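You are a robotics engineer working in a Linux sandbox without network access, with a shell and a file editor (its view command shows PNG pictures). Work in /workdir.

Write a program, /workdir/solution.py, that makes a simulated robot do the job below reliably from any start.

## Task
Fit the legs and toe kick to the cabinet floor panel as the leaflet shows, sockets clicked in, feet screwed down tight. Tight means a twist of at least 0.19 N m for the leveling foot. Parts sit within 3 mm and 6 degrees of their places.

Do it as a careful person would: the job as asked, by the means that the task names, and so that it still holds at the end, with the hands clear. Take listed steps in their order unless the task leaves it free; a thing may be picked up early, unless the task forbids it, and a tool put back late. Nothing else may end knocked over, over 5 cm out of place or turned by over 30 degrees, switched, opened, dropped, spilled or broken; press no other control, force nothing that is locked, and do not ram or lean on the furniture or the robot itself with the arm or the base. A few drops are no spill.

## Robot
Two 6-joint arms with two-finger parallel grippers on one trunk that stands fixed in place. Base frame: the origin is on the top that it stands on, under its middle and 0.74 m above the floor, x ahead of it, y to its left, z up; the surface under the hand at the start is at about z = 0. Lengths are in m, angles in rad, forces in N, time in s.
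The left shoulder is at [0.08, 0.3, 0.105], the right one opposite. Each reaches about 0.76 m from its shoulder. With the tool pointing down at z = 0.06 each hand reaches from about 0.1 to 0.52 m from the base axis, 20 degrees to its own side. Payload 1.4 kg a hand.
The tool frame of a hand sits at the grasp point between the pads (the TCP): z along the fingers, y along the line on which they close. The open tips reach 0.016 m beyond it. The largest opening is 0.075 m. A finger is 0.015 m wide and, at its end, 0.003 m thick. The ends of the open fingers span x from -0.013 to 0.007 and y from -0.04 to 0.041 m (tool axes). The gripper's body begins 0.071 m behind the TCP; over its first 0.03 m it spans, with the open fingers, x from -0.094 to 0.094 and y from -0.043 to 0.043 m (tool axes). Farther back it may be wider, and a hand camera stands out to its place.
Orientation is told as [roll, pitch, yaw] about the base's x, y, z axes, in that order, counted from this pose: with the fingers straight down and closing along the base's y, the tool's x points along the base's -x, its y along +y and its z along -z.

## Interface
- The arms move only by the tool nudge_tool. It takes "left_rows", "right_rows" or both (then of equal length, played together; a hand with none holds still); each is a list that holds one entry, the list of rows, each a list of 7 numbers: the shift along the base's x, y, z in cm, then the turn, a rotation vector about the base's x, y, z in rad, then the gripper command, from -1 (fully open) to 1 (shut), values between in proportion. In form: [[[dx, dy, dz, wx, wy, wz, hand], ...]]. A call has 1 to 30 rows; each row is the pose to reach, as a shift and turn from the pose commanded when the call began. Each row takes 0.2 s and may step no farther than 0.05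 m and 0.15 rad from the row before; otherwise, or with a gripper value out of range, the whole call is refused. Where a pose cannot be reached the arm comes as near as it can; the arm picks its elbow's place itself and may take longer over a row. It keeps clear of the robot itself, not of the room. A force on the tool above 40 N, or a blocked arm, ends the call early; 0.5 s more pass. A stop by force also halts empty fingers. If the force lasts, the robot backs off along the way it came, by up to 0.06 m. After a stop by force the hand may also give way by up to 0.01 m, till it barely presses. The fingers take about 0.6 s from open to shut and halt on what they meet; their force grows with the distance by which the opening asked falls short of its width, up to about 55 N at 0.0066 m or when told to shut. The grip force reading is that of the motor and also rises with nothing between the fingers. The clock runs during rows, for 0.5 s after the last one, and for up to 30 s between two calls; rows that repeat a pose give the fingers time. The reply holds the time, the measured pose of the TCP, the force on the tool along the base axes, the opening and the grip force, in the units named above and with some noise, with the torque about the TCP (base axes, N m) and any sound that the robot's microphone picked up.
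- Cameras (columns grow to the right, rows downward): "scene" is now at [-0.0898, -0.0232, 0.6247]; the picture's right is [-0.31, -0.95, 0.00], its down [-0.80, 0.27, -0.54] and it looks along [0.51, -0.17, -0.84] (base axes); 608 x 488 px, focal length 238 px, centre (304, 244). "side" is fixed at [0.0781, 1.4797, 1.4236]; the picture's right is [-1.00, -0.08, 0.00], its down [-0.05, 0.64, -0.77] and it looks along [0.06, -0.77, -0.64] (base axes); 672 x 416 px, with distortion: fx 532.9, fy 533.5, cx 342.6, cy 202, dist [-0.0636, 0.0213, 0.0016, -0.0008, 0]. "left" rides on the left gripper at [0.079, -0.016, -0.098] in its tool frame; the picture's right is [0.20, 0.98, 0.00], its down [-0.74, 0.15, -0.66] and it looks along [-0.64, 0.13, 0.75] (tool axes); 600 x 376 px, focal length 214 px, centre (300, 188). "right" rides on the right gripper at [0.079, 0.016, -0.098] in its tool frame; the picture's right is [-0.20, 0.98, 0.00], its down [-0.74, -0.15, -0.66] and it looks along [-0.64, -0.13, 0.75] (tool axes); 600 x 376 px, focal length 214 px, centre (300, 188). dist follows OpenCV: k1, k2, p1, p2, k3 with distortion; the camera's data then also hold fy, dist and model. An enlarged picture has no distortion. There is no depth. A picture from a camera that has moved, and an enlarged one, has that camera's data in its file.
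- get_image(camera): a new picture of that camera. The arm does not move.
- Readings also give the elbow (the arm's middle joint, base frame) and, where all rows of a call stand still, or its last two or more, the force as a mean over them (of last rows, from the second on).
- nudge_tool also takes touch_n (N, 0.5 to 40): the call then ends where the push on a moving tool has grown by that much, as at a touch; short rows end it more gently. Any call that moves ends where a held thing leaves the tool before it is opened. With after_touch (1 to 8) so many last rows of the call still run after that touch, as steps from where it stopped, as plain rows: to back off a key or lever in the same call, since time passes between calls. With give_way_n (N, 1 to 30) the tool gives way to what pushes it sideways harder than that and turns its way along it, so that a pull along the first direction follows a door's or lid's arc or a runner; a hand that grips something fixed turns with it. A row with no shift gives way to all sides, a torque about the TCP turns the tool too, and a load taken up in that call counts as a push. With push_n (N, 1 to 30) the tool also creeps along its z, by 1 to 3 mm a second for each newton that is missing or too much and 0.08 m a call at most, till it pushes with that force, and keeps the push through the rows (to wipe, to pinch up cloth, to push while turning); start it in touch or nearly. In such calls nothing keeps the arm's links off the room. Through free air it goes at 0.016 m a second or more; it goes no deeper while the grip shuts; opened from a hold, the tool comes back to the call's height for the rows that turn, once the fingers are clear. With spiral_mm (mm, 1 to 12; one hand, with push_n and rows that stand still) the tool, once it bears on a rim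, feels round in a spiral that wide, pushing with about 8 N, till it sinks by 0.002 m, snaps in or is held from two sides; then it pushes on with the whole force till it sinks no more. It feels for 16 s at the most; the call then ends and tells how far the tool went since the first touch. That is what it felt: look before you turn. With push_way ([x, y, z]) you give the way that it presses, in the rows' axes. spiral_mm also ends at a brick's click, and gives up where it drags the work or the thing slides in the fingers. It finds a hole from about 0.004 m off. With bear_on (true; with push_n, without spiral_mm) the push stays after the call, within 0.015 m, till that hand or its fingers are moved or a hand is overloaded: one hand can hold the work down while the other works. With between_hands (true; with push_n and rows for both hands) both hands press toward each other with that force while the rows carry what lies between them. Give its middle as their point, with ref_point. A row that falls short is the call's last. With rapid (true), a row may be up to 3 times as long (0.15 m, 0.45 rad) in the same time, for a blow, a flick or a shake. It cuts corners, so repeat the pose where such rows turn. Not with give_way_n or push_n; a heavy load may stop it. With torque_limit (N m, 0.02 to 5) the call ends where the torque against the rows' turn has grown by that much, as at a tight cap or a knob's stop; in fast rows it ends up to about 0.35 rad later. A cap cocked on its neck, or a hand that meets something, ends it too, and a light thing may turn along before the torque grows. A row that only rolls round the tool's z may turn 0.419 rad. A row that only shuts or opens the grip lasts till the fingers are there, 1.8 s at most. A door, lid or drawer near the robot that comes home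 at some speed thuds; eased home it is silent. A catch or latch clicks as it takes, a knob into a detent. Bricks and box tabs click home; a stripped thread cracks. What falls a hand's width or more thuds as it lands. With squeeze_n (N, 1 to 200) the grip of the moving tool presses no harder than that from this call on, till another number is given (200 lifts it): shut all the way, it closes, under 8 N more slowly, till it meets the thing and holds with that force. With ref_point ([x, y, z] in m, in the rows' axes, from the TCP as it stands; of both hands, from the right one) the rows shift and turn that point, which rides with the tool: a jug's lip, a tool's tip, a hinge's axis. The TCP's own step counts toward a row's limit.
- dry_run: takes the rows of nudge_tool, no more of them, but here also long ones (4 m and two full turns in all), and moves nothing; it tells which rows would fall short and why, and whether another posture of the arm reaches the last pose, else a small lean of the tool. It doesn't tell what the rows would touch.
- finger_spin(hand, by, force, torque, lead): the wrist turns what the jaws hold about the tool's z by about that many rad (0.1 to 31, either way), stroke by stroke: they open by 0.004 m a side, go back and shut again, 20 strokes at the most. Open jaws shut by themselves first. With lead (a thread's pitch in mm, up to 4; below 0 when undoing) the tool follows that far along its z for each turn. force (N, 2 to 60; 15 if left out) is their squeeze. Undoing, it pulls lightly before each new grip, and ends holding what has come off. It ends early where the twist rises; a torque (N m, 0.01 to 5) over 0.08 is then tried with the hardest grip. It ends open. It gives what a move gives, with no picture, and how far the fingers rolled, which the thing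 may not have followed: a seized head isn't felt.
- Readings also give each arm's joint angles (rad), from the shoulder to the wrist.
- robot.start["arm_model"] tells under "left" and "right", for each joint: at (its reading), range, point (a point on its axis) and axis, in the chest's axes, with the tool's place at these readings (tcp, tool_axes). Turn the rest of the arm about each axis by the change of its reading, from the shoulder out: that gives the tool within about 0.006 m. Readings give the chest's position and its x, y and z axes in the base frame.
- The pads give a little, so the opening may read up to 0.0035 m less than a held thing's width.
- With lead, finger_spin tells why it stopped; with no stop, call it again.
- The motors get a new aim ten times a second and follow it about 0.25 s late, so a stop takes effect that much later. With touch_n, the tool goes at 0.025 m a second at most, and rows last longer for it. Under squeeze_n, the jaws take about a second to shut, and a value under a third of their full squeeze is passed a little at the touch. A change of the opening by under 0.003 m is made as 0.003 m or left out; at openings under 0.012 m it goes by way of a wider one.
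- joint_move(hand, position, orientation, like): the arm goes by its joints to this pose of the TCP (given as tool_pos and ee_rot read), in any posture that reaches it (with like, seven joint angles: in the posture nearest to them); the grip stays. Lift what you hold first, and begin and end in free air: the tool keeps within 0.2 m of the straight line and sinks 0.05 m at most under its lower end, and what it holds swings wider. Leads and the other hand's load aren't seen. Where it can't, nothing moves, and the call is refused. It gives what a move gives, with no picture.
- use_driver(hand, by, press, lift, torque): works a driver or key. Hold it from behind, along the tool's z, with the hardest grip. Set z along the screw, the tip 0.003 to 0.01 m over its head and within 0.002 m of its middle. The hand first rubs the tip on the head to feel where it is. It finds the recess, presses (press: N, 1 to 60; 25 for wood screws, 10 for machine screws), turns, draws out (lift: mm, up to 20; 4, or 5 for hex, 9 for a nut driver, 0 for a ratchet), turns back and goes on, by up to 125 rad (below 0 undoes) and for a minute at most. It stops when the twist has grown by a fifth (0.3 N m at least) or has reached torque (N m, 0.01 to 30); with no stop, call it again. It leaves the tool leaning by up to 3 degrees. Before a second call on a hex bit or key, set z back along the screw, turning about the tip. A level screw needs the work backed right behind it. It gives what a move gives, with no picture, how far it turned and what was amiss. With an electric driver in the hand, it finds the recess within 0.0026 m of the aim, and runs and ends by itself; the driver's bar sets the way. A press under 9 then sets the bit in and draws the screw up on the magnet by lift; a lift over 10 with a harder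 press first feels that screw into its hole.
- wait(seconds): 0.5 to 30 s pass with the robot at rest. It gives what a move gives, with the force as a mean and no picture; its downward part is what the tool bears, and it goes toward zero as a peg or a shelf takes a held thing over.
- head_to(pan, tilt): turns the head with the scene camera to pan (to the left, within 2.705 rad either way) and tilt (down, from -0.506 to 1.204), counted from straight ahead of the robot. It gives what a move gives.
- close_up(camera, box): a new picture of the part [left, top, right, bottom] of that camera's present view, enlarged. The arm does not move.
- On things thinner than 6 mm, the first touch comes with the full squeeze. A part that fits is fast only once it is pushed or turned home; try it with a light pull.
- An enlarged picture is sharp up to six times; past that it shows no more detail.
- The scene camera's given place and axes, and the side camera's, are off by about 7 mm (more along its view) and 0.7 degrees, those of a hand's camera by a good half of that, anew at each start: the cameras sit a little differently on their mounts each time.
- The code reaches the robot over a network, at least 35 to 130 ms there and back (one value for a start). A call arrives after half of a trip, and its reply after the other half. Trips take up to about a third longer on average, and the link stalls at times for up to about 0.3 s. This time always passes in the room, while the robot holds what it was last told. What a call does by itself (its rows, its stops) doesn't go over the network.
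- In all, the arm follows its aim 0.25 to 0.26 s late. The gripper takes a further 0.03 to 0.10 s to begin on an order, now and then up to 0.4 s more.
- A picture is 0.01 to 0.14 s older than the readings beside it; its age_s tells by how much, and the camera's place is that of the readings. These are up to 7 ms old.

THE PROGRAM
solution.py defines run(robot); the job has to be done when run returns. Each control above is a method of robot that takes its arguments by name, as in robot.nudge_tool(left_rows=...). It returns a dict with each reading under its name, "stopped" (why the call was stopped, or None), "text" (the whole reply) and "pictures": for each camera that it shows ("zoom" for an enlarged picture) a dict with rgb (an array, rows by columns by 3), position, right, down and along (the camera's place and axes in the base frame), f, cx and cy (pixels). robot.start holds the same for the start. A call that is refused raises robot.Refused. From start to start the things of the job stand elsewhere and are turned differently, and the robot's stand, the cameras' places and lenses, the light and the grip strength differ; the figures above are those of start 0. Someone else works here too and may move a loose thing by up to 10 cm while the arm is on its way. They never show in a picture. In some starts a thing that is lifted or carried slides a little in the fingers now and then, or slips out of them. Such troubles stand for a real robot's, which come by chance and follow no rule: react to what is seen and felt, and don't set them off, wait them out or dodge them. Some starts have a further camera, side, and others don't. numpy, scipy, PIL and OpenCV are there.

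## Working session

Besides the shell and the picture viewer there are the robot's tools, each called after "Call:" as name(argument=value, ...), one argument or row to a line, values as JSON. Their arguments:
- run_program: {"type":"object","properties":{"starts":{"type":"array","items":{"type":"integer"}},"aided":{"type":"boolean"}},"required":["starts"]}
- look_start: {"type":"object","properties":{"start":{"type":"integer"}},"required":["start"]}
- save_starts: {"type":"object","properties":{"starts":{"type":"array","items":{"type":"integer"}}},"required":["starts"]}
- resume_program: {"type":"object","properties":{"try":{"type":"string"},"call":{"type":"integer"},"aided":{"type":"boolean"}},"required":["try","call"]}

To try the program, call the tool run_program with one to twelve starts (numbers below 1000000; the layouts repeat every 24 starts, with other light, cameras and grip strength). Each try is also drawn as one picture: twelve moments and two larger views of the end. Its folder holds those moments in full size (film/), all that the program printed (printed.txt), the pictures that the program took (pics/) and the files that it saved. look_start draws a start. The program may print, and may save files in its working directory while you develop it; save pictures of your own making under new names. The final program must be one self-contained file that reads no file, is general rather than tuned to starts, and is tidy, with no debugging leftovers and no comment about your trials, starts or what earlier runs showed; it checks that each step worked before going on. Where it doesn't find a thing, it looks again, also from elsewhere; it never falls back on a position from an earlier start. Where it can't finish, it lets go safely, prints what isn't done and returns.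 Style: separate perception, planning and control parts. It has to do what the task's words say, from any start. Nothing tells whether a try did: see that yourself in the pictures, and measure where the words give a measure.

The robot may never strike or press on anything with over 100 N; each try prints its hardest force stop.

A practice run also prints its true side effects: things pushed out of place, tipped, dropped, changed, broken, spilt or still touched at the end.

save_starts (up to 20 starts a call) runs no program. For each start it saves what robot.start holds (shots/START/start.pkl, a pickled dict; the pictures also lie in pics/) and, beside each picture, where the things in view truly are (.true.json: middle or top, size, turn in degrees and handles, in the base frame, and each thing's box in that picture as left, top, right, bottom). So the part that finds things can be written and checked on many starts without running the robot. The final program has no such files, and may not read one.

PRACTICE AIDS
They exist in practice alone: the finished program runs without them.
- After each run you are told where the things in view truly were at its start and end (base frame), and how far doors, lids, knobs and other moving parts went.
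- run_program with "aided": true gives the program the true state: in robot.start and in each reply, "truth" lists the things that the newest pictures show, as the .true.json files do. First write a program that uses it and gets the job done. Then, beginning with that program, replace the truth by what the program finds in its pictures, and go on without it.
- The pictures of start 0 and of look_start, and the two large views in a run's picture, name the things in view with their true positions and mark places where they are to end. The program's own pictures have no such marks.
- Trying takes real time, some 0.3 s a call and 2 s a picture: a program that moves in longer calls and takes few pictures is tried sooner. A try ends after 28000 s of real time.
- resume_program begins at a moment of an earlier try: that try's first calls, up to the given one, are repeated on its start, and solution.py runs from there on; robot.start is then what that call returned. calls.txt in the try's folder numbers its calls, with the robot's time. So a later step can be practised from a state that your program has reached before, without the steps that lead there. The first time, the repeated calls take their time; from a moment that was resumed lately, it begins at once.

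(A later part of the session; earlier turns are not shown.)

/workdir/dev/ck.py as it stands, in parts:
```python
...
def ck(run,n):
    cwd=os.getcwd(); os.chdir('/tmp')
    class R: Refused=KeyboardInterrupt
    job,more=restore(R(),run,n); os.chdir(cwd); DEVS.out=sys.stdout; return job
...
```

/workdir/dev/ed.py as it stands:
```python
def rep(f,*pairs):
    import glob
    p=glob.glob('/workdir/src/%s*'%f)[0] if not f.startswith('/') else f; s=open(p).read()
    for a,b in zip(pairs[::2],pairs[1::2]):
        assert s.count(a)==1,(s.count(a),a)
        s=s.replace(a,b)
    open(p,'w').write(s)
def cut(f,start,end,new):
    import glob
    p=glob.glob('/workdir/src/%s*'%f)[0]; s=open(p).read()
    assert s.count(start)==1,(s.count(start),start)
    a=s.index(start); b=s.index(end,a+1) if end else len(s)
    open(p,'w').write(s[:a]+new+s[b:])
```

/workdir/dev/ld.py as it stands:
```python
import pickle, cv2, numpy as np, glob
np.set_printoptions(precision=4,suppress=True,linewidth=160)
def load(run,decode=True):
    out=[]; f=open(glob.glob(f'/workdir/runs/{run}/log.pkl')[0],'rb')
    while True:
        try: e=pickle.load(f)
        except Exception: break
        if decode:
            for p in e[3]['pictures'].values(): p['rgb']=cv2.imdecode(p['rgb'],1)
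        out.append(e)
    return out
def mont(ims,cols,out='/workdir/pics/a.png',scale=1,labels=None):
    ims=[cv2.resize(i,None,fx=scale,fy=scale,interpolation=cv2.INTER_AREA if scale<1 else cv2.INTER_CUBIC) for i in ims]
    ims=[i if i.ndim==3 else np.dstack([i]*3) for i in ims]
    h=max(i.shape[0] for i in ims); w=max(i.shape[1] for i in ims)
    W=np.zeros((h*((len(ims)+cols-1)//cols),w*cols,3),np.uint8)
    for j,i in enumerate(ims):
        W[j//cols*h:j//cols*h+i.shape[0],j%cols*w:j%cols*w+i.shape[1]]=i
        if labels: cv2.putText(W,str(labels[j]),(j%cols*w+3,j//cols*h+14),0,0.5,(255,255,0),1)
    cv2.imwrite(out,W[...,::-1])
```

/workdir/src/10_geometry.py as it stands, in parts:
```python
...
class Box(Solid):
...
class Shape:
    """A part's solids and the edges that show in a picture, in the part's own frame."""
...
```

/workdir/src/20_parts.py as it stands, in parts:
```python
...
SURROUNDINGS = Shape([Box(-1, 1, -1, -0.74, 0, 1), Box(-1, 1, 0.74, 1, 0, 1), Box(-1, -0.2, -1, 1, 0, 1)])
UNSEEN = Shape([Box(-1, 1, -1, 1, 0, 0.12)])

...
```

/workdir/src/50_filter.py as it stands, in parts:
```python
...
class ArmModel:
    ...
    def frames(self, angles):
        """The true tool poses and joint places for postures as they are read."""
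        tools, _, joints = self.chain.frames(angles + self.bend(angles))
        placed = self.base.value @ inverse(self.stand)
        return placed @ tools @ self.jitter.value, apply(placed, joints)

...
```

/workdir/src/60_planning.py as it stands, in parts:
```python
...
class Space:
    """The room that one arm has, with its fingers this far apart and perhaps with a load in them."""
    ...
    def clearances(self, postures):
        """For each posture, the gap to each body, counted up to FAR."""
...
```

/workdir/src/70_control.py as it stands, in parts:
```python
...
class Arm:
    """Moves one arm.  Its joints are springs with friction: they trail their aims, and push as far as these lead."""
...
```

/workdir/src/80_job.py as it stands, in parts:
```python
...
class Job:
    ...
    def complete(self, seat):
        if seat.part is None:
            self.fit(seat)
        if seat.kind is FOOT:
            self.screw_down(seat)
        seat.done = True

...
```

```bash
cd /workdir; cat dev/v.py; ls pics | head; grep -v " try \|track\|missing" runs/036_start27/out.txt | awk -F'[][ ]' '$2>=80 && $2<=146' | cut -c1-200 | head -90
```

```text
import sys; from ld import *
L=load(sys.argv[1]); ns=[int(a) for a in sys.argv[3:]]
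P=[(e[0],list(e[3]['pictures'].values())[0]['rgb']) for e in L if e[1] in('get_image','close_up') and (not ns or e[0] in ns)]
c=int(sys.argv[2]); mont([p[1] for p in P],c,scale=min(1,2.7/c),labels=[p[0] for p in P])
a.png
b.png
m0.png
m1.png
[81 245s]   move left t 189.9 tool [121.8 127.4  36.3] lead [ -5 -28 -60  90   0  -3] F [0.6, 0.3, 3.0] T [0.08, 0.05, -0.07] w 0.064  
[81 245s] pick miss [ 0.17 -1.64  0.73 -1.54  0.47 -4.42] [ 0.46 -0.87  3.86 -2.45 -1.17 -0.81]
[82 248s]   move left t 193.2 tool [122.  130.7  34.2] lead [ 10   7   4 -14   2   6] F [-0.3, -2.5, 3.4] T [0.13, 0.03, 0.06] w 0.064  
[82 248s] pick miss [ 0.38  1.61 -1.44  2.7   2.98  2.9 ] [ 0.72  0.26  2.85 -1.1   0.32  0.64]
[83 250s]   move left t 196.4 tool [120.9 127.8  36.6] lead [ -5   5  17 -15   0  -3] F [-1.3, 0.5, 2.0] T [0.05, 0.06, 0.01] w 0.064  
[83 250s] pick miss [-0.66 -1.27  1.05 -2.69 -0.97 -1.75] [ 0.26 -0.63  3.58 -2.44 -0.16 -0.24]
[84 251s]   move left t 197.8 tool [120.9 128.6  35.8] lead [  2   5   9 -14   2   3] F [-0.4, -0.1, 3.8] T [0.11, -0.01, 0.01] w 0.0384  
[84 251s] gripped 0.0384 0.04
[85 253s]   move left t 199.2 tool [121.4 131.9  77.8] lead [  16   39  160 -217    1   12] F [-0.7, -1.3, -4.6] T [-0.04, -0.01, 0.02] w 0.0384  
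[86 257s]   move left t 201.7 tool [347.3 -24.5  87.4] lead [ 277 -939 1000  101 -177 -760] F [-9.3, 7.2, -3.8] T [0.0, 0.11, -0.02] w 0.0384  
[89 266s]   move left t 206.8 tool [352.2 -24.3  54.9] lead [   9   20 -170  170    8   20] F [2.8, -2.4, 1.2] T [0.06, 0.1, 0.03] w 0.0384  
[90 270s]   move left t 209.9 tool [352.3 -23.9  56.9] lead [ -2  -2   7 -12  -2  -1] F [4.6, -5.6, 1.7] T [0.07, 0.09, -0.02] w 0.0384  
[91 275s]   move left t 213.2 tool [354.1 -24.3  61.9] lead [  0  -4  16 -18  -1   0] F [2.3, -2.1, 1.4] T [0.03, 0.04, 0.0] w 0.0384  
[94 282s]   move left t 217.5 tool [354.  -25.4  53.3] lead [ -2  -5 -25  28   7   2] F [3.8, -3.4, 3.2] T [0.14, 0.03, -0.02] w 0.0384  
[94 282s]    at [ 0.85 -0.76 -0.43 -6.78 -4.22 -1.42]
[95 284s]   move left t 218.9 tool [353.6 -25.2  50.5] lead [  0  -8   8 -10   3   1] F [-1.1, -0.3, 3.8] T [0.03, -0.04, 0.03] w 0.0384  
[95 284s]    at [ 0.23 -0.46 -3.31 -2.1   2.75 -1.14]
[96 291s]   move left t 224.3 tool [353.5 -25.2  49.1] lead [ 1 27  8 32 11  6] F [-1.3, 0.0, 5.2] T [-0.04, -0.12, -0.04] w 0.0384  
[96 291s]    at [ 0.17 -0.43 -4.7  -1.26  1.08 -7.38]
[97 293s]   move left t 225.6 tool [353.5 -25.6  49.5] lead [ 1 28 16 29 13  4] F [2.5, -3.2, 3.3] T [0.11, 0.14, -0.03] w 0.0384  
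[98 297s]   move left t 227.8 tool [350.  -20.4  34.5] lead [ -2 -20  -2 -20  -4   9] F [-0.9, 0.3, 25.5] T [-0.03, -0.25, -0.04] w 0.0384   heard: snap
[99 298s]   move left t 229.0 tool [353.1 -25.1  42.8] lead [  0 146 103 129  42   2] F [-4.9, 3.4, 4.1] T [0.07, -0.16, -0.04] w 0.0384  
[100 300s]   move left t 230.0 tool [353.6 -25.4  44.1] lead [ 1 38 26 34 14  5] F [0.7, -0.8, -1.2] T [0.04, 0.08, -0.04] w 0.0384  
[100 300s]    pushed 28 [ 0.25 -0.74  0.36 -3.73 -0.91 -7.03] heard: snap
[101 301s]   move left t 231.2 tool [353.8 -25.   44. ] lead [ 4  1 -2  4  8  8] F [1.5, -1.5, -0.2] T [0.01, -0.01, 0.0] w 0.0643  
[102 302s]   move left t 232.6 tool [352.5 -24.1  81.9] lead [   4    8  144 -171    7   10] F [0.5, 0.5, -3.6] T [-0.05, -0.09, 0.01] w 0.0643  
[103 304s] FITTED leg socket [ 0.14 -0.36 -0.23  4.59  1.9   3.78]
[103 304s] checkpoint 103 []
[103 305s] CARRY right leg socket [0.26 0.16 0.  ] [ 0.36 -0.3   0.01] True 4.541282839834319 [ 12.21 -17.44  69.25]
[104 309s]   move left t 238.4 tool [194.  456.7 201.1] lead [1614  817 -463 -370 -187 -442] F [3.0, -0.2, 1.5] T [0.09, -0.03, 0.01] w 0.0643  
[105 312s]   move right t 243.4 tool [258.2 150.7  83.6] lead [-1955 -1132   917   221    45   118] F [-3.0, -7.7, -2.2] T [-0.11, 0.04, 0.0] w 0.064  
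[107 315s] spin leg socket 27 
[108 317s]   move right t 247.8 tool [260.1 157.3  62. ] lead [  -3   22 -112  102   -4  -19] F [0.8, 1.7, 2.1] T [-0.07, 0.03, -0.01] w 0.064  
[110 322s]   move right t 252.0 tool [258.7 155.8  37.5] lead [  1   2 -73  69   1   5] F [1.1, 1.8, 2.1] T [-0.12, 0.03, 0.02] w 0.064  
[110 322s] pick miss [-0.47 -0.75  1.63 -1.78  1.06  5.23] [ 0.29 -0.02  6.72  2.34 -1.18  1.81]
[111 323s]   move right t 253.2 tool [258.8 155.9  35.8] lead [  1   7   8 -11   1   4] F [-0.3, -0.5, 1.1] T [-0.04, 0.0, 0.06] w 0.0384  
[111 323s] gripped 0.0384 0.04
[112 325s]   move right t 254.6 tool [258.2 153.7  79.5] lead [   2    3  191 -197    1    5] F [-2.3, -5.9, -3.9] T [0.08, 0.0, 0.0] w 0.0384  
[113 331s]   move right t 258.2 tool [ 353.3 -297.6   88. ] lead [ 1114   797 -1108   263  -139  -392] F [6.5, 1.9, 1.9] T [0.02, 0.11, 0.05] w 0.0384  
[114 332s]    MOVED floor panel 0.83 [-0.31 -5.57 -0.05 -1.41  0.18 -4.87]
[116 339s]   move right t 262.2 tool [ 352.4 -301.4   58.4] lead [ 19 -46 -72  89  10  22] F [0.4, 1.6, 2.5] T [0.03, 0.11, 0.0] w 0.0384  
[117 344s]   move right t 265.4 tool [ 352.4 -299.8   57.6] lead [ -2   3  15 -18   4  -3] F [0.2, -2.0, 1.8] T [-0.02, 0.05, 0.02] w 0.0384  
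[118 349s]   move right t 268.6 tool [ 351.6 -301.1   58.3] lead [  1   6  10 -17  -2   0] F [2.8, 1.1, 2.4] T [-0.02, 0.08, 0.02] w 0.0384  
[121 356s]   move right t 272.7 tool [ 353.4 -301.    52.9] lead [  0   0 -14  25   1   8] F [2.3, 0.5, 1.9] T [-0.01, 0.02, 0.03] w 0.0384  
[121 356s]    at [ 1.22 -0.33 -0.94 -2.94 -7.6   2.19]
[122 359s]   move right t 274.1 tool [ 353.2 -301.    50.4] lead [-1  1  6 -7 -2 -2] F [-1.0, 0.1, 4.4] T [-0.05, -0.02, -0.02] w 0.0384  
[122 359s]    at [ 0.75 -0.34 -3.48 -1.81  0.64 -0.23]
[123 367s]   move right t 279.5 tool [ 353.1 -301.4   49.1] lead [ -1  17   8  17  -9 -11] F [0.6, 1.5, 6.0] T [-0.06, -0.06, -0.07] w 0.0381  
[123 367s]    at [  0.69  -0.73  -4.86  -1.87  -0.93 -12.25]
[124 370s]   move right t 280.9 tool [ 353.4 -301.3   49.1] lead [ 1 14 18 12 -7 -7] F [0.7, -0.1, 6.5] T [0.02, 0.01, -0.11] w 0.0381  
[125 374s]   move right t 283.1 tool [ 349.2 -300.1   38.4] lead [ -3  -8   0 -12  -1 -10] F [1.9, -0.6, 24.6] T [-0.04, -0.25, -0.06] w 0.0381   heard: snap
[126 376s]   move right t 284.2 tool [ 353.2 -300.1   42.7] lead [ -4  92  89  57 -27  -5] F [-4.4, -0.5, 4.5] T [0.08, -0.19, -0.05] w 0.0381  
[127 377s]   move right t 285.2 tool [ 353.6 -300.1   43. ] lead [ -3  23  19  22 -10  -8] F [-2.1, 0.5, -0.5] T [0.02, -0.13, -0.03] w 0.0381  
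[127 377s]    pushed 28 [ 1.29  0.51 -0.84 -1.83 -5.41 -6.54] heard: snap
[128 378s]   move right t 286.4 tool [ 353.6 -300.7   43.1] lead [ 0  2 -6  9 -4 -6] F [-3.5, 0.2, -0.8] T [-0.03, -0.01, -0.05] w 0.0643  
[129 379s]   move right t 287.8 tool [ 350.2 -301.    84.4] lead [  -1   39  126 -178   -4   -6] F [-0.5, 0.1, -3.2] T [-0.02, -0.1, 0.04] w 0.0643  
[130 380s] FITTED leg socket [ 0.19 -0.06 -0.43  2.48  3.17 -4.5 ]
[130 380s] checkpoint 130 []
[130 381s] CARRY left leg socket [0.29 0.25 0.  ] [ 0.23 -0.03  0.01] True 3.381018704421158 [ 0.87 -9.97  9.97]
[131 383s]   move right t 291.0 tool [ 266.6 -443.5  218.9] lead [ 598  248  265 -356  115  299] F [0.9, 1.7, -3.5] T [-0.14, -0.04, -0.1] w 0.0643  
[132 384s]   move right t 292.1 tool [ 193.3 -455.1  200. ] lead [ 220  103 -140  -68  -31  -32] F [4.5, -1.0, 4.2] T [0.0, -0.05, -0.04] w 0.0643  
[133 386s]   move left t 294.4 tool [285.9 254.1  86.4] lead [-980 -235 -263  329  -13 -280] F [1.0, 1.0, 2.8] T [-0.02, 0.12, -0.08] w 0.0643  
[135 389s] spin leg socket 0 
[136 391s]   move left t 298.8 tool [285.7 252.2  64.2] lead [  2  -5 -63  82   5  24] F [-0.4, 0.7, 2.6] T [0.01, 0.09, 0.01] w 0.0643  
[138 400s]   move left t 303.8 tool [284.8 252.   38.9] lead [ -1 -28 -60  86  -3   0] F [-0.4, -0.3, 3.4] T [0.04, 0.1, 0.04] w 0.0643  
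[138 400s] pick miss [ 1.27 -0.12  2.38 -3.69 -4.58  2.27] [ 1.24  0.67  4.62  2.25 -0.81  2.  ]
[139 402s]   move left t 307.0 tool [283.8 251.2  36.2] lead [-1  3  7 -7 -1 -1] F [0.6, 0.2, 2.0] T [0.04, 0.06, 0.04] w 0.0643  
[139 402s] pick miss [ 0.3  -0.92 -0.41 -3.63 -4.61 -0.74] [ 1.45  0.02  4.34  0.43 -3.11  1.64]
[140 403s]   move left t 308.2 tool [283.5 251.2  35.7] lead [  1   5  11 -11   1  -1] F [2.5, -0.3, 3.5] T [0.02, 0.1, -0.03] w 0.0384  
[140 403s] gripped 0.0384 0.04
[141 405s]   move left t 309.6 tool [282.8 251.3  78.2] lead [   2   40  154 -204    1    2] F [0.0, -0.1, -3.6] T [-0.03, -0.11, 0.03] w 0.0384  
[142 408s]   move left t 312.0 tool [223.5 -21.9  92.3] lead [-893 -488  610 -127    6  128] F [-2.5, 7.0, -1.5] T [0.2, 0.0, -0.12] w 0.0384  
[143 414s]     FOUND toe kick board q 0.91 n 260 s 2.5 d 0.35 [453  79   4] True err [-2.3  3.5  0.1] yaw 1.0 tilt 0/0.5
[145 424s]   move left t 318.3 tool [220.9 -30.6  57.4] lead [  -1   60 -216  235    8  -36] F [1.6, -2.0, 1.8] T [0.09, 0.06, -0.06] w 0.0384  
[146 428s]   move left t 321.5 tool [221.9 -29.6  57.2] lead [  2   0  12 -11  -5   1] F [1.7, -2.1, 2.2] T [0.09, 0.09, -0.02] w 0.0384  
```

View /workdir/pics/a.png

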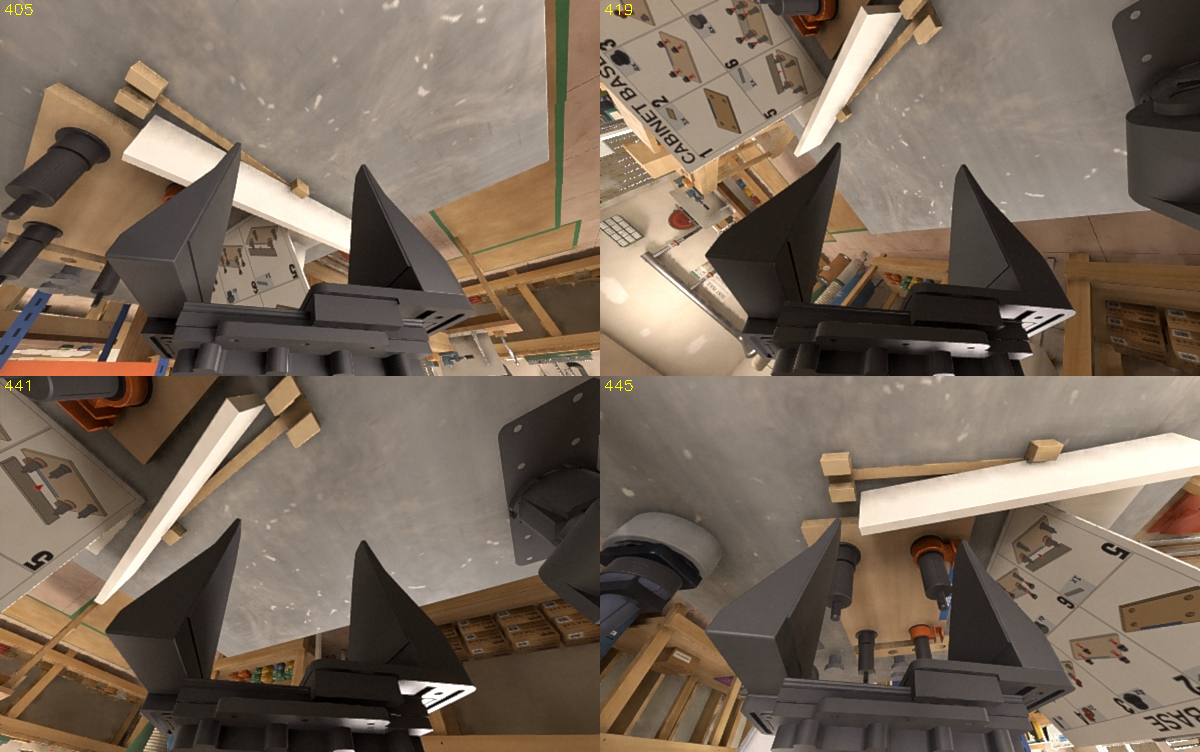

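```bash
cd /workdir; awk -F'[][ ]' '$2<=80' runs/036_start27/out.txt | grep "toe kick board q\|FOUND\|missing\|calibr" | cut -c1-130 | tail -60; cd dev; python v.py 036_start27 4 $(seq 38 78)
```

```text
[48 133s]     try toe kick board q 0.62 n 159 s 3.7 d 0.69 [361  87   2] None err [-3.9  6.5 -1.7] yaw 0.3 tilt 0/0.1
[48 133s]     try toe kick board q 0.62 n 159 s 4.0 d 0.69 [361  85   3] None err [-3.9  4.8 -1.1] yaw -0.0 tilt 0/0.3
[48 135s]     FOUND leg post q 0.67 n 145 s 0.2 d 0.30 [ 212 -424    4] True err [ 2.4  1.2 -0. ] yaw -0.0 tilt 0/0.0
[48 135s]     FOUND leveling foot q 0.63 n 78 s 0.6 d 0.32 [ 300 -514    1] True err [2.3 2.3 0.8] yaw -1.0 tilt 0/0.2
[48 135s]     FOUND leg post q 0.59 n 116 s 0.6 d 0.32 [ 281 -423    4] True err [1.1 1.7 0.4] yaw -0.1 tilt 0/0.2
[48 135s]     FOUND leveling foot q 0.57 n 81 s 0.7 d 0.33 [ 294 -602    0] True err [4.2 3.4 0. ] yaw 3.0 tilt 0/0.1
[48 135s]     FOUND leg post q 0.57 n 147 s 1.5 d 0.36 [ 354 -423    3] True err [ 3.9  1.9 -1.4] yaw 0.1 tilt 0/0.4
[48 135s] missing ['toe kick board', 'leg post', 'leveling foot', 'leveling foot']
[50 143s]     try toe kick board q 0.38 n 260 s 9.8 d 0.33 [ 271 -369    4] None err [ -93.6 -449.6    0.4] yaw 0.6 tilt 0/1.0
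[50 145s]     FOUND leg post q 0.72 n 145 s 0.6 d 0.39 [ 422 -422    4] True err [ 2.1  2.7 -0.1] yaw -0.0 tilt 0/0.1
[50 145s]     FOUND leveling foot q 0.56 n 55 s 5.2 d 0.39 [ 109 -464    0] True err [3.3 0.6 0.1] yaw 1.0 tilt 0/0.1
[50 145s] missing ['toe kick board', 'leveling foot']
[53 150s]     try toe kick board q 0.64 n 223 s 23.6 d 0.62 [603 738   6] None err [237.5 658.9   2.1] yaw 56.4 tilt 0/1.6
[53 150s]     try toe kick board q 0.47 n 16 s 2.8 d 0.49 [298 685   4] None err [-66.5 605.5   0.2] yaw 86.4 tilt 0/0.1
[53 150s]     try toe kick board q 0.47 n 34 s 6.0 d 0.47 [290 665   4] None err [-75.  585.    0.5] yaw 88.9 tilt 0/0.5
[53 150s]     try toe kick board q 0.68 n 185 s 21.3 d 0.63 [623 746  11] None err [256.9 666.7   6.7] yaw 55.3 tilt 0/1.6
[53 151s] missing ['toe kick board', 'leveling foot']
[56 157s]     try toe kick board q 0.52 n 159 s 1.3 d 0.57 [ 510 -563    4] None err [ 144.9 -643.4   -0.1] yaw 90.0 tilt 0/0.2
[56 158s]     FOUND leveling foot q 0.56 n 80 s 0.2 d 0.34 [ 196 -536    0] True err [ 4.   1.4 -0. ] yaw -0.0 tilt 0/0.1
[56 158s] missing ['toe kick board']
[59 167s]     try toe kick board q 0.89 n 188 s 5.8 d 0.41 [375  84   5] None err [9.8 3.4 0.5] yaw 0.9 tilt 0/0.7
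[59 167s]     try toe kick board q 0.89 n 187 s 5.9 d 0.41 [371  84   5] None err [6.1 3.3 0.5] yaw 0.9 tilt 0/0.7
[59 167s]     try toe kick board q 0.89 n 187 s 5.9 d 0.41 [372  84   5] None err [6.8 3.3 0.5] yaw 0.9 tilt 0/0.7
[59 168s]     try toe kick board q 0.86 n 196 s 6.9 d 0.41 [368  84   5] None err [2.7 3.2 0.5] yaw 0.9 tilt 0/0.7
[59 168s]     try toe kick board q 0.86 n 196 s 6.6 d 0.41 [368  84   5] None err [2.7 3.2 0.5] yaw 0.9 tilt 0/0.7
[59 169s] missing ['toe kick board']
[61 174s]     try toe kick board q 0.83 n 151 s 12.4 d 0.38 [406  83   4] None err [40.6  2.   0.1] yaw 0.7 tilt 0/1.1
[61 174s]     try toe kick board q 0.83 n 151 s 12.5 d 0.38 [406  83   4] None err [41.   2.   0.1] yaw 0.7 tilt 0/1.1
[61 174s]     try toe kick board q 0.69 n 174 s 18.7 d 0.39 [418  83   4] None err [52.9  2.2  0.3] yaw 0.7 tilt 0/1.0
[61 174s]     try toe kick board q 0.59 n 148 s 13.3 d 0.43 [477  84   4] None err [111.6   3.1   0.4] yaw 0.7 tilt 0/1.0
[61 175s]     try toe kick board q 0.64 n 220 s 15.8 d 0.58 [323 680   4] None err [-41.1 599.3   0.4] yaw 69.3 tilt 0/1.3
[61 175s] missing ['toe kick board']
[63 181s]     try toe kick board q 0.62 n 205 s 2.5 d 0.49 [410  84   4] None err [45.3  3.4  0.4] yaw 0.5 tilt 0/0.4
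[63 182s]     try toe kick board q 0.45 n 260 s 8.9 d 0.40 [471 442   5] None err [105.7 361.1   1.3] yaw 1.0 tilt 0/1.0
[63 182s]     try toe kick board q 0.62 n 205 s 3.2 d 0.50 [414  84   4] None err [49.   3.4  0.4] yaw 0.5 tilt 0/0.4
[63 185s] missing ['toe kick board', 'leaflet']
[66 194s]     try toe kick board q 0.64 n 260 s 1.2 d 0.55 [ 720 -406    4] None err [ 355.3 -486.2   -0.3] yaw -10.4 tilt 0/0.2
[66 195s]     try toe kick board q 0.62 n 260 s 5.5 d 0.55 [ 715 -406    4] None err [ 350.2 -485.8    0. ] yaw -10.1 tilt 0/0.2
[66 195s]     try toe kick board q 0.43 n 260 s 0.3 d 0.49 [ 650 -198    4] None err [ 284.6 -278.2   -0.4] yaw -88.8 tilt 0/0.1
[66 195s]     try toe kick board q 0.43 n 240 s 0.4 d 0.54 [646 -57   4] None err [ 281.4 -136.9   -0.2] yaw -88.7 tilt 0/0.1
[66 196s]     try toe kick board q 0.43 n 260 s 0.9 d 0.49 [ 650 -199    3] None err [ 285.3 -278.5   -0.6] yaw -88.8 tilt 0/0.0
[66 200s] missing ['toe kick board', 'leaflet']
[68 207s]     try toe kick board q 0.50 n 260 s 2.7 d 0.38 [ 434 -156    4] None err [  68.9 -236.5    0. ] yaw -89.6 tilt 0/0.5
[68 207s]     try toe kick board q 0.55 n 260 s 7.5 d 0.56 [722 -47   4] None err [ 357.4 -127.8    0.1] yaw 2.7 tilt 0/0.6
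[68 208s]     try toe kick board q 0.52 n 260 s 3.0 d 0.66 [ 818 -235    4] None err [ 452.6 -314.2   -0. ] yaw -11.8 tilt 0/0.5
[68 208s]     try toe kick board q 0.50 n 260 s 4.2 d 0.38 [ 434 -157    4] None err [  69.  -236.9   -0. ] yaw -89.5 tilt 0/0.5
[68 208s]     try toe kick board q 0.53 n 260 s 6.2 d 0.54 [703 -48   4] None err [ 337.8 -128.7    0.2] yaw 2.7 tilt 0/0.6
[68 210s]     FOUND leaflet q 0.88 n 131 s 7.8 d 0.40 [ 479 -164    2] True 
[68 210s] missing ['toe kick board']
[71 217s]     try toe kick board q 0.49 n 260 s 0.7 d 0.57 [328 830   5] None err [-36.7 749.6   1. ] yaw 67.6 tilt 0/0.2
[71 217s]     try toe kick board q 0.42 n 260 s 5.0 d 0.58 [337 840   4] None err [-28.4 760.    0.3] yaw 70.1 tilt 0/0.3
[71 218s]     try toe kick board q 0.47 n 260 s 0.5 d 0.32 [191 538   3] None err [-174.5  458.1   -0.5] yaw 1.3 tilt 0/0.1
[71 218s]     try toe kick board q 0.64 n 206 s 12.3 d 0.45 [ 33 706   9] None err [-332.1  625.4    5.4] yaw 1.5 tilt 0/0.3
[71 218s]     try toe kick board q 0.37 n 260 s 5.8 d 0.43 [ 76 688   4] None err [-289.4  608.1   -0.4] yaw -8.3 tilt 0/0.1
[71 218s]     try toe kick board q 0.40 n 258 s 4.7 d 0.47 [ 34 728   3] None err [-331.4  648.1   -0.9] yaw -12.7 tilt 0/0.1
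[71 218s] missing ['toe kick board']
[73 228s] missing ['toe kick board']
[80 242s]     try toe kick board q 0.46 n 146 s 4.0 d 0.27 [166 -21   4] None err [-199.4 -100.6   -0.1] yaw 89.1 tilt 0/0.1
[80 242s]     try toe kick board q 0.40 n 142 s 0.9 d 0.19 [232  82   4] None err [-133.4    1.7    0.2] yaw 1.4 tilt 0/0.2
[80 242s]     try toe kick board q 0.40 n 142 s 1.1 d 0.19 [232  81   4] None err [-133.1    1.2    0.1] yaw 1.2 tilt 0/0.3
```

View /workdir/pics/a.png

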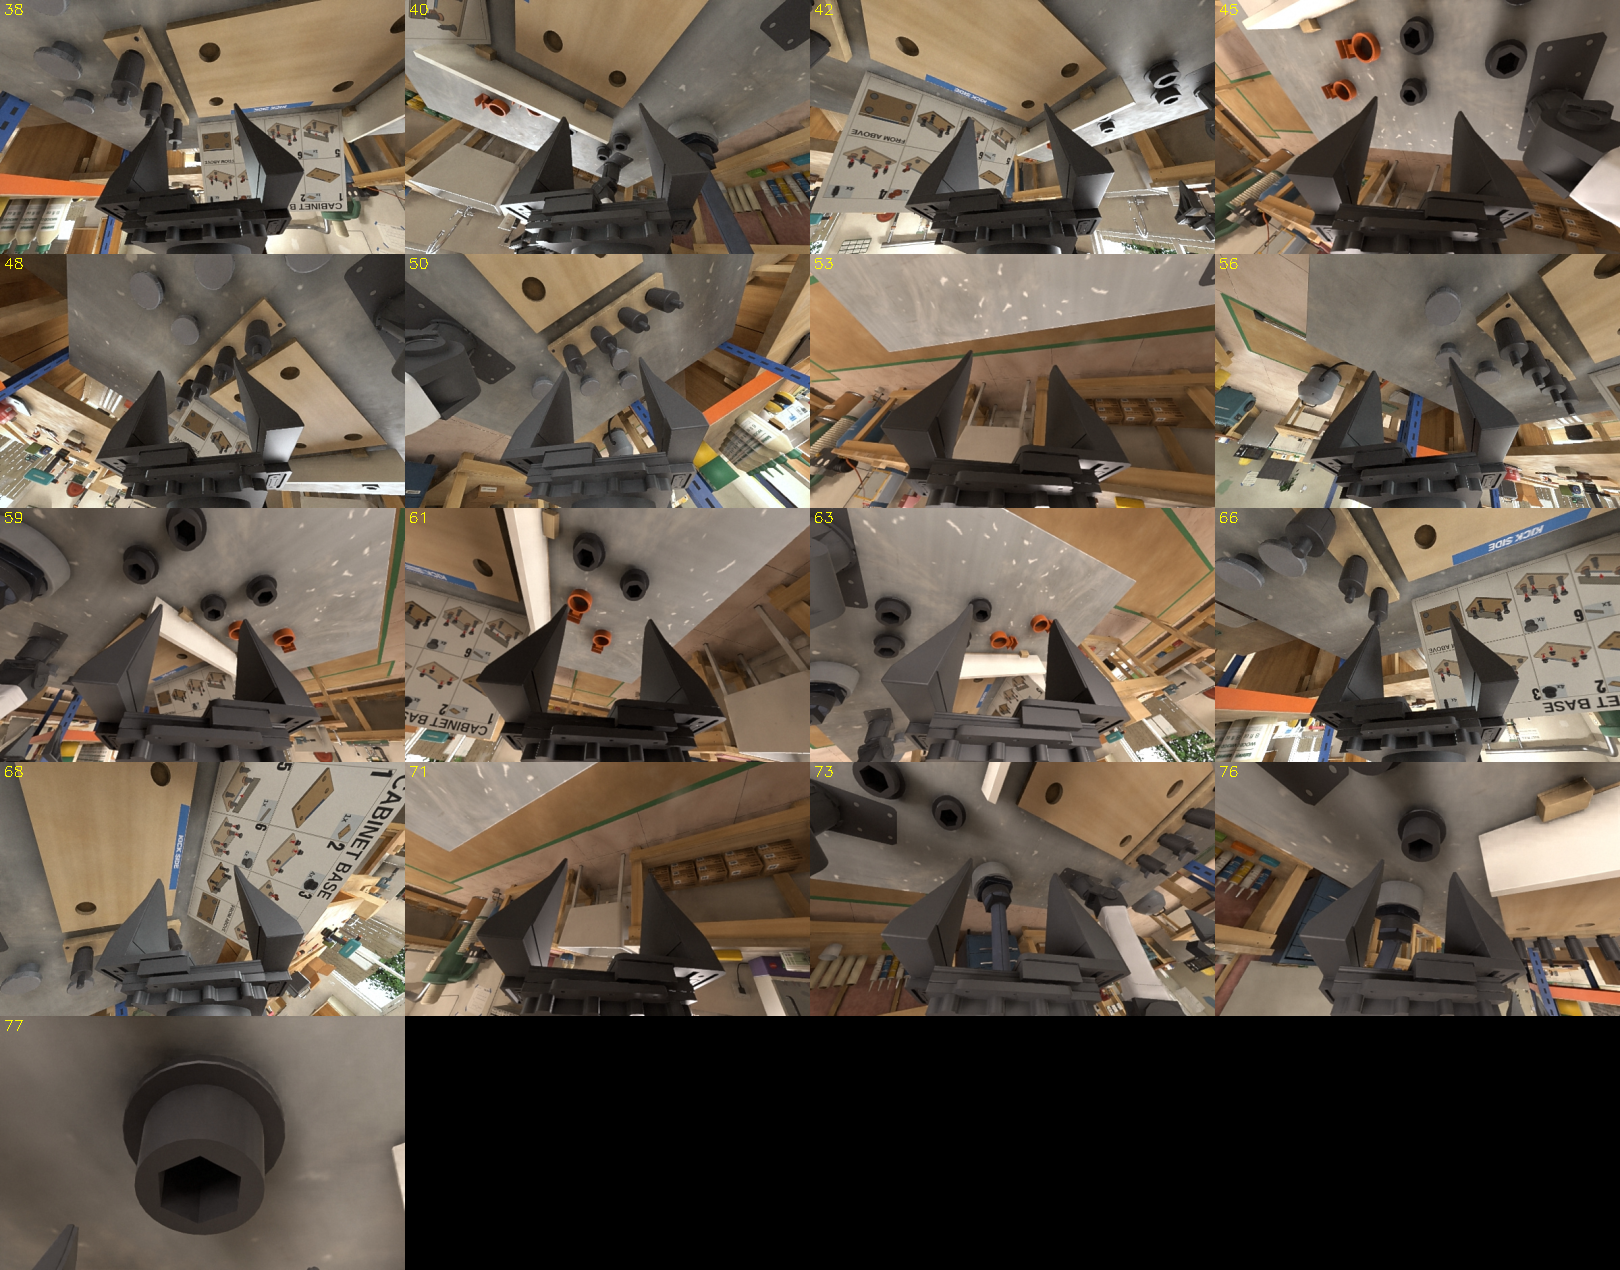

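```bash
cd /workdir; for d in runs/036_start*; do echo "$d: $(grep -n "calibrated\|SETBACK\|FOUND toe\|FOUND leafl\|missing\|CARRY" $d/out.txt | sed '/CARRY/q' | sed 's/^[0-9]*:\[\([0-9]*\) [0-9]*s\] */\1 /' | awk '{ if ($2=="missing") printf "m "; else if ($2=="calibrated") {gsub(/True,?/,"T"); gsub(/False,?/,"F"); gsub(/None,?/,"N"); printf "%s ", $0} else printf "%s:%s%s ", $1,$2,$3 }')"; done
```

```text
runs/036_start24: m m m m m m m m m m m 48 calibrated [T T T T T F] m m m m 60:FOUNDleaflet m m m m m 70:FOUNDtoe 70:FOUNDleaflet m 70:CARRYright 
runs/036_start25: m m m m m m m m m m m m 34 calibrated [] 34:SETBACKthe m m m m m m m m m m m m 64 calibrated [] 64:SETBACKthe m m m m m m 98 calibrated [T T T T T T] m 103:FOUNDtoe m m 109:FOUNDleaflet m m m 113:CARRYleft 
runs/036_start26: m m m m m m m m m m m m 34 calibrated [] 34:SETBACKthe m m m m m m m m m m m m 67 calibrated [] 67:SETBACKthe m m 90 calibrated [T T T T T T] 92:FOUNDtoe m m m m 102:FOUNDleaflet m m 106:FOUNDleaflet m m m m m 116:CARRYleft 
runs/036_start27: m m m m m m m 38 calibrated [T T T T T T] m 42:FOUNDleaflet m m m m m m m m m m 68:FOUNDleaflet m m m 74:CARRYleft 
runs/036_start30: m m m m m m 34 calibrated [T T T T T T] 36:FOUNDtoe m m m m 46:FOUNDleaflet m m m m 53:CARRYleft 
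runs/036_start32: m m 24 calibrated [T T T T T T] 26:FOUNDtoe m 28:FOUNDleaflet m m m m m m m 42:CARRYright 
runs/036_start33: m 21 calibrated [T T T T T T] 24:FOUNDleaflet m m m m m 36:FOUNDtoe m m 39:CARRYright 
runs/036_start35: m m m m m m m 35 calibrated [T T T T T T] 37:FOUNDleaflet m m 42:FOUNDtoe m m 44:CARRYleft 
runs/036_start37: m 21 calibrated [T T T T T T] 23:FOUNDtoe m m 29:FOUNDleaflet m m m m m m m m m m m m 56:CARRYleft 
runs/036_start39: m m m m m m m m 40 calibrated [T T T T T T] 42:FOUNDtoe 42:FOUNDleaflet m m m m m 53:CARRYleft 
runs/036_start40: m m m 27 calibrated [T T T T T T] 29:FOUNDleaflet m 32:FOUNDtoe m m m m 39:CARRYright 
runs/036_start46: m m m m m m 34 calibrated [T T T T T T] 36:FOUNDtoe m m 41:FOUNDleaflet m m m m m m m 56:CARRYleft 
```

```bash
cd /workdir/dev; cat > t3.py <<'E'
from ck import *
import ck as C
for run,n in (('036_start30',221),('036_start37',246),('036_start39',172)):
    job=ck(run,n); sc=job.scene
    orig=Space.path
    def p(sp,goal,rnd):
        ends=np.array([sp.arm.angles,goal]); g=sp.clearances(ends)
        print(run,sp.arm.hand,np.round(ends,2).tolist(),np.round(sp.arm.frames(ends)[0][:,:3,3],3).tolist(),g.min(axis=1),g.argmin(axis=1),g.shape, np.round(sp.refusals,2))
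        P=np.linspace(*ends,15); G=sp.clearances(P); print(np.round(G.min(axis=1)*1e3),G.argmin(axis=1))
        print([ (i,[k for k,v in vars(C).items() if v is s or getattr(v,'shape',0) is s and isinstance(v,Kind)]) for i,(s,f) in enumerate(sp.bodies)])
        raise Done
    Space.path=p
    try:
        for seat in job.seats:
            if not seat.done: Arm.can_reach=lambda *a:True; job.complete(seat)
    except Done: pass
    Space.path=orig
E
python t3.py
```

```text
[221 0s] CARRY right kick board clip [ 0.1  -0.08  0.  ] [ 0.37 -0.3   0.02] True 8.711753254065714 [ 0.  0. 10.]
036_start30 left [[1.43, 0.45, 1.5, 1.27, 1.7, 1.75], [-0.83, -0.37, 1.82, 1.38, 1.57, 0.01]] [[0.097, -0.081, 0.059], [0.188, 0.453, 0.2]] [-0.06  0.05] [3 3] (2, 28) [[ 1.14 -0.39  2.59  0.94  1.88 -1.7 ]]
[-62. -62. -48. -33. -20.  -7.   4.  14.  23.  31.  39.  45.  49.  47.  45.] [3 3 3 3 3 3 3 3 3 3 3 3 3 3 3]
[(0, ['TABLE']), (1, ['SURROUNDINGS']), (2, ['MAST']), (3, ['UNSEEN']), (4, ['PANEL']), (5, ['BOARD']), (6, ['LEAFLET']), (7, ['SOCKET']), (8, ['SOCKET']), (9, ['SOCKET']), (10, ['SOCKET']), (11, ['CLIP']), (12, ['CLIP']), (13, []), (14, []), (15, []), (16, []), (17, ['FOOT']), (18, ['FOOT']), (19, ['FOOT']), (20, ['FOOT']), (21, []), (22, []), (23, []), (24, []), (25, [])]
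[246 0s] CARRY right kick board clip [0.14 0.12 0.  ] [ 0.3  -0.36  0.02] True 9.035680399177863 [  0. -10.   0.]
036_start37 left [[1.06, -0.25, 2.28, 1.07, 1.71, 1.16], [-0.81, -0.37, 1.82, 1.34, 1.6, -0.01]] [[0.134, 0.122, 0.061], [0.189, 0.453, 0.2]] [-0.06  0.04] [3 3] (2, 27) []
[-61. -59. -58. -48. -38. -28. -19.  -9.   1.  11.  21.  31.  41.  45.  45.] [3 3 3 3 3 3 3 3 3 3 3 3 3 3 3]
[(0, ['TABLE']), (1, ['SURROUNDINGS']), (2, ['MAST']), (3, ['UNSEEN']), (4, ['PANEL']), (5, ['BOARD']), (6, ['LEAFLET']), (7, ['SOCKET']), (8, ['SOCKET']), (9, ['SOCKET']), (10, ['SOCKET']), (11, ['CLIP']), (12, ['CLIP']), (13, []), (14, []), (15, []), (16, []), (17, ['FOOT']), (18, ['FOOT']), (19, ['FOOT']), (20, []), (21, []), (22, []), (23, []), (24, [])]
[172 0s] CARRY right leg socket [ 0.1  -0.08  0.  ] [ 0.22 -0.3   0.01] True 3.903384105793877 [ 0.  0. 30.]
036_start39 left [[1.38, 0.45, 1.47, 1.19, 1.56, 1.57], [-0.85, -0.38, 1.82, 1.31, 1.59, 0.04]] [[0.097, -0.079, 0.071], [0.189, 0.453, 0.2]] [-0.06  0.04] [3 3] (2, 28) []
[-59. -52. -38. -25. -13.  -2.   8.  17.  25.  33.  40.  46.  45.  43.  41.] [3 3 3 3 3 3 3 3 3 3 3 3 3 3 3]
[(0, ['TABLE']), (1, ['SURROUNDINGS']), (2, ['MAST']), (3, ['UNSEEN']), (4, ['PANEL']), (5, ['BOARD']), (6, ['LEAFLET']), (7, ['SOCKET']), (8, ['SOCKET']), (9, ['SOCKET']), (10, ['SOCKET']), (11, ['CLIP']), (12, ['CLIP']), (13, []), (14, []), (15, []), (16, []), (17, ['FOOT']), (18, ['FOOT']), (19, ['FOOT']), (20, ['FOOT']), (21, []), (22, []), (23, []), (24, []), (25, [])]
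```

```bash
cd /workdir/dev; python - <<'E'
from ed import *
rep('20','UNSEEN = Shape([Box(-1, 1, -1, 1, 0, 0.12)])','UNSEEN = Shape([Box(-1, 1, -1, 1, -1, 0.12)])')
E
for s in 25 26 24; do awk -F'[][ ]' '$2<=80' ../runs/036_start$s/out.txt | grep "floor panel q" | cut -c1-130 | head -14; echo; done; python v.py 036_start25 4 $(seq 1 52)
```

```text
[80 148s]     try floor panel q 0.87 n 260 s 16.2 d 0.27 [ 285 -179    2] None err [-14.2  -9.    1.6] yaw 2.9 tilt 0/4.4
[80 149s]     FOUND floor panel q 0.87 n 260 s 16.2 d 0.27 [ 306 -176    0] True err [ 5.5 -6.3  0.3] yaw 3.5 tilt 0/0.3

[61 107s]     try floor panel q 0.35 n 182 s 7.9 d 0.74 [-487   18   -7] None err [-737.   237.3   -7. ] yaw -79.7 tilt 0/1.4
[61 107s]     try floor panel q 0.45 n 176 s 4.8 d 0.74 [-525  233   -1] None err [-775.1  452.6   -0.8] yaw -79.7 tilt 0/1.0
[67 124s]     try floor panel q 0.44 n 260 s 2.9 d 0.73 [-432  252  -19] None err [-682.6  472.2  -18.6] yaw -87.9 tilt 0/4.0
[67 124s]     try floor panel q 0.38 n 256 s 3.2 d 0.73 [-443  471  -18] None err [-693.2  690.9  -18.5] yaw -88.1 tilt 0/4.1
[67 124s]     try floor panel q 0.47 n 260 s 16.9 d 0.75 [-453  251  -32] None err [-704.3  471.5  -32. ] yaw -88.2 tilt 0/7.2
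[67 125s]     try floor panel q 0.38 n 257 s 3.3 d 0.73 [-446  471  -18] None err [-696.4  690.8  -18.4] yaw -88.0 tilt 0/4.4
[72 138s]     try floor panel q 0.91 n 260 s 15.6 d 0.26 [ 261 -219    0] None err [11.   1.4 -0.1] yaw 0.1 tilt 0/2.8
[72 139s]     FOUND floor panel q 0.91 n 260 s 15.6 d 0.26 [ 248 -214    0] True err [-1.8  6.3 -0.3] yaw 0.3 tilt 0/0.1
[75 148s]     track floor panel q 0.88 n 260 s 0.7 d 0.43 [ 245 -224    7] True err [-5.1 -3.7  6.6] yaw 1.1 tilt 0/2.1
[78 157s]     track floor panel q 0.80 n 260 s 5.6 d 0.32 [ 248 -213    2] True err [-1.5  6.5  1.5] yaw 0.4 tilt 0/0.7

[30 46s]     try floor panel q 0.36 n 260 s 7.0 d 0.47 [ 515 -157  -25] None err [215.8  13.3 -25.5] yaw -4.8 tilt 0/4.5
[30 46s]     try floor panel q 0.87 n 259 s 22.0 d 0.38 [ 292 -146    5] None err [-7.4 23.5  4.9] yaw -3.1 tilt 0/4.9
[30 46s]     FOUND floor panel q 0.87 n 259 s 22.0 d 0.38 [ 311 -154    0] True err [10.9 16.2  0.5] yaw -2.3 tilt 0/0.5
[33 53s]     track floor panel q 0.81 n 260 s 5.7 d 0.44 [ 295 -196   24] True err [ -5.2 -25.7  24.3] yaw -2.3 tilt 0/4.0
[36 59s]     track floor panel q 0.83 n 260 s 15.6 d 0.35 [ 284 -170  -11] True err [-15.7  -0.1 -11.4] yaw 2.7 tilt 0/3.5
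[39 65s]     track floor panel q 0.83 n 260 s 19.8 d 0.41 [ 298 -175    3] True err [-1.9 -4.6  2.7] yaw 0.7 tilt 0/0.5
[42 71s]     track floor panel q 0.80 n 260 s 11.2 d 0.36 [ 303 -178    2] True err [ 2.9 -8.5  1.6] yaw 0.9 tilt 0/0.7
[45 78s]     track floor panel q 0.81 n 260 s 18.7 d 0.45 [ 302 -173    3] True err [ 2.5 -2.8  3. ] yaw 1.0 tilt 0/0.6
[48 85s]     track floor panel q 0.37 n 260 s 5.4 d 0.29 [ 307 -178    2] False err [ 7.  -7.5  2.1] yaw -0.1 tilt 0/0.3
[50 90s]     track floor panel q 0.92 n 154 s 31.5 d 0.29 [ 320 -186    9] True err [ 19.8 -15.8   9.1] yaw -0.4 tilt 0/1.6
[52 112s]     track floor panel q 0.88 n 260 s 9.8 d 0.29 [ 312 -180    0] True err [11.6 -9.7  0.1] yaw 0.5 tilt 0/0.5
[57 142s]     track floor panel q 0.48 n 179 s 11.0 d 0.65 [ 313 -187   11] False err [ 12.8 -17.1  10.9] yaw 0.6 tilt 0/0.9
[60 156s]     track floor panel q 0.80 n 260 s 14.5 d 0.29 [ 307 -170   -1] True err [ 6.7 -0.5 -1.1] yaw 0.4 tilt 0/0.6
[62 165s]     track floor panel q 0.88 n 149 s 13.0 d 0.31 [ 310 -166    1] True err [10.3  4.4  0.6] yaw 0.3 tilt 0/0.3
```

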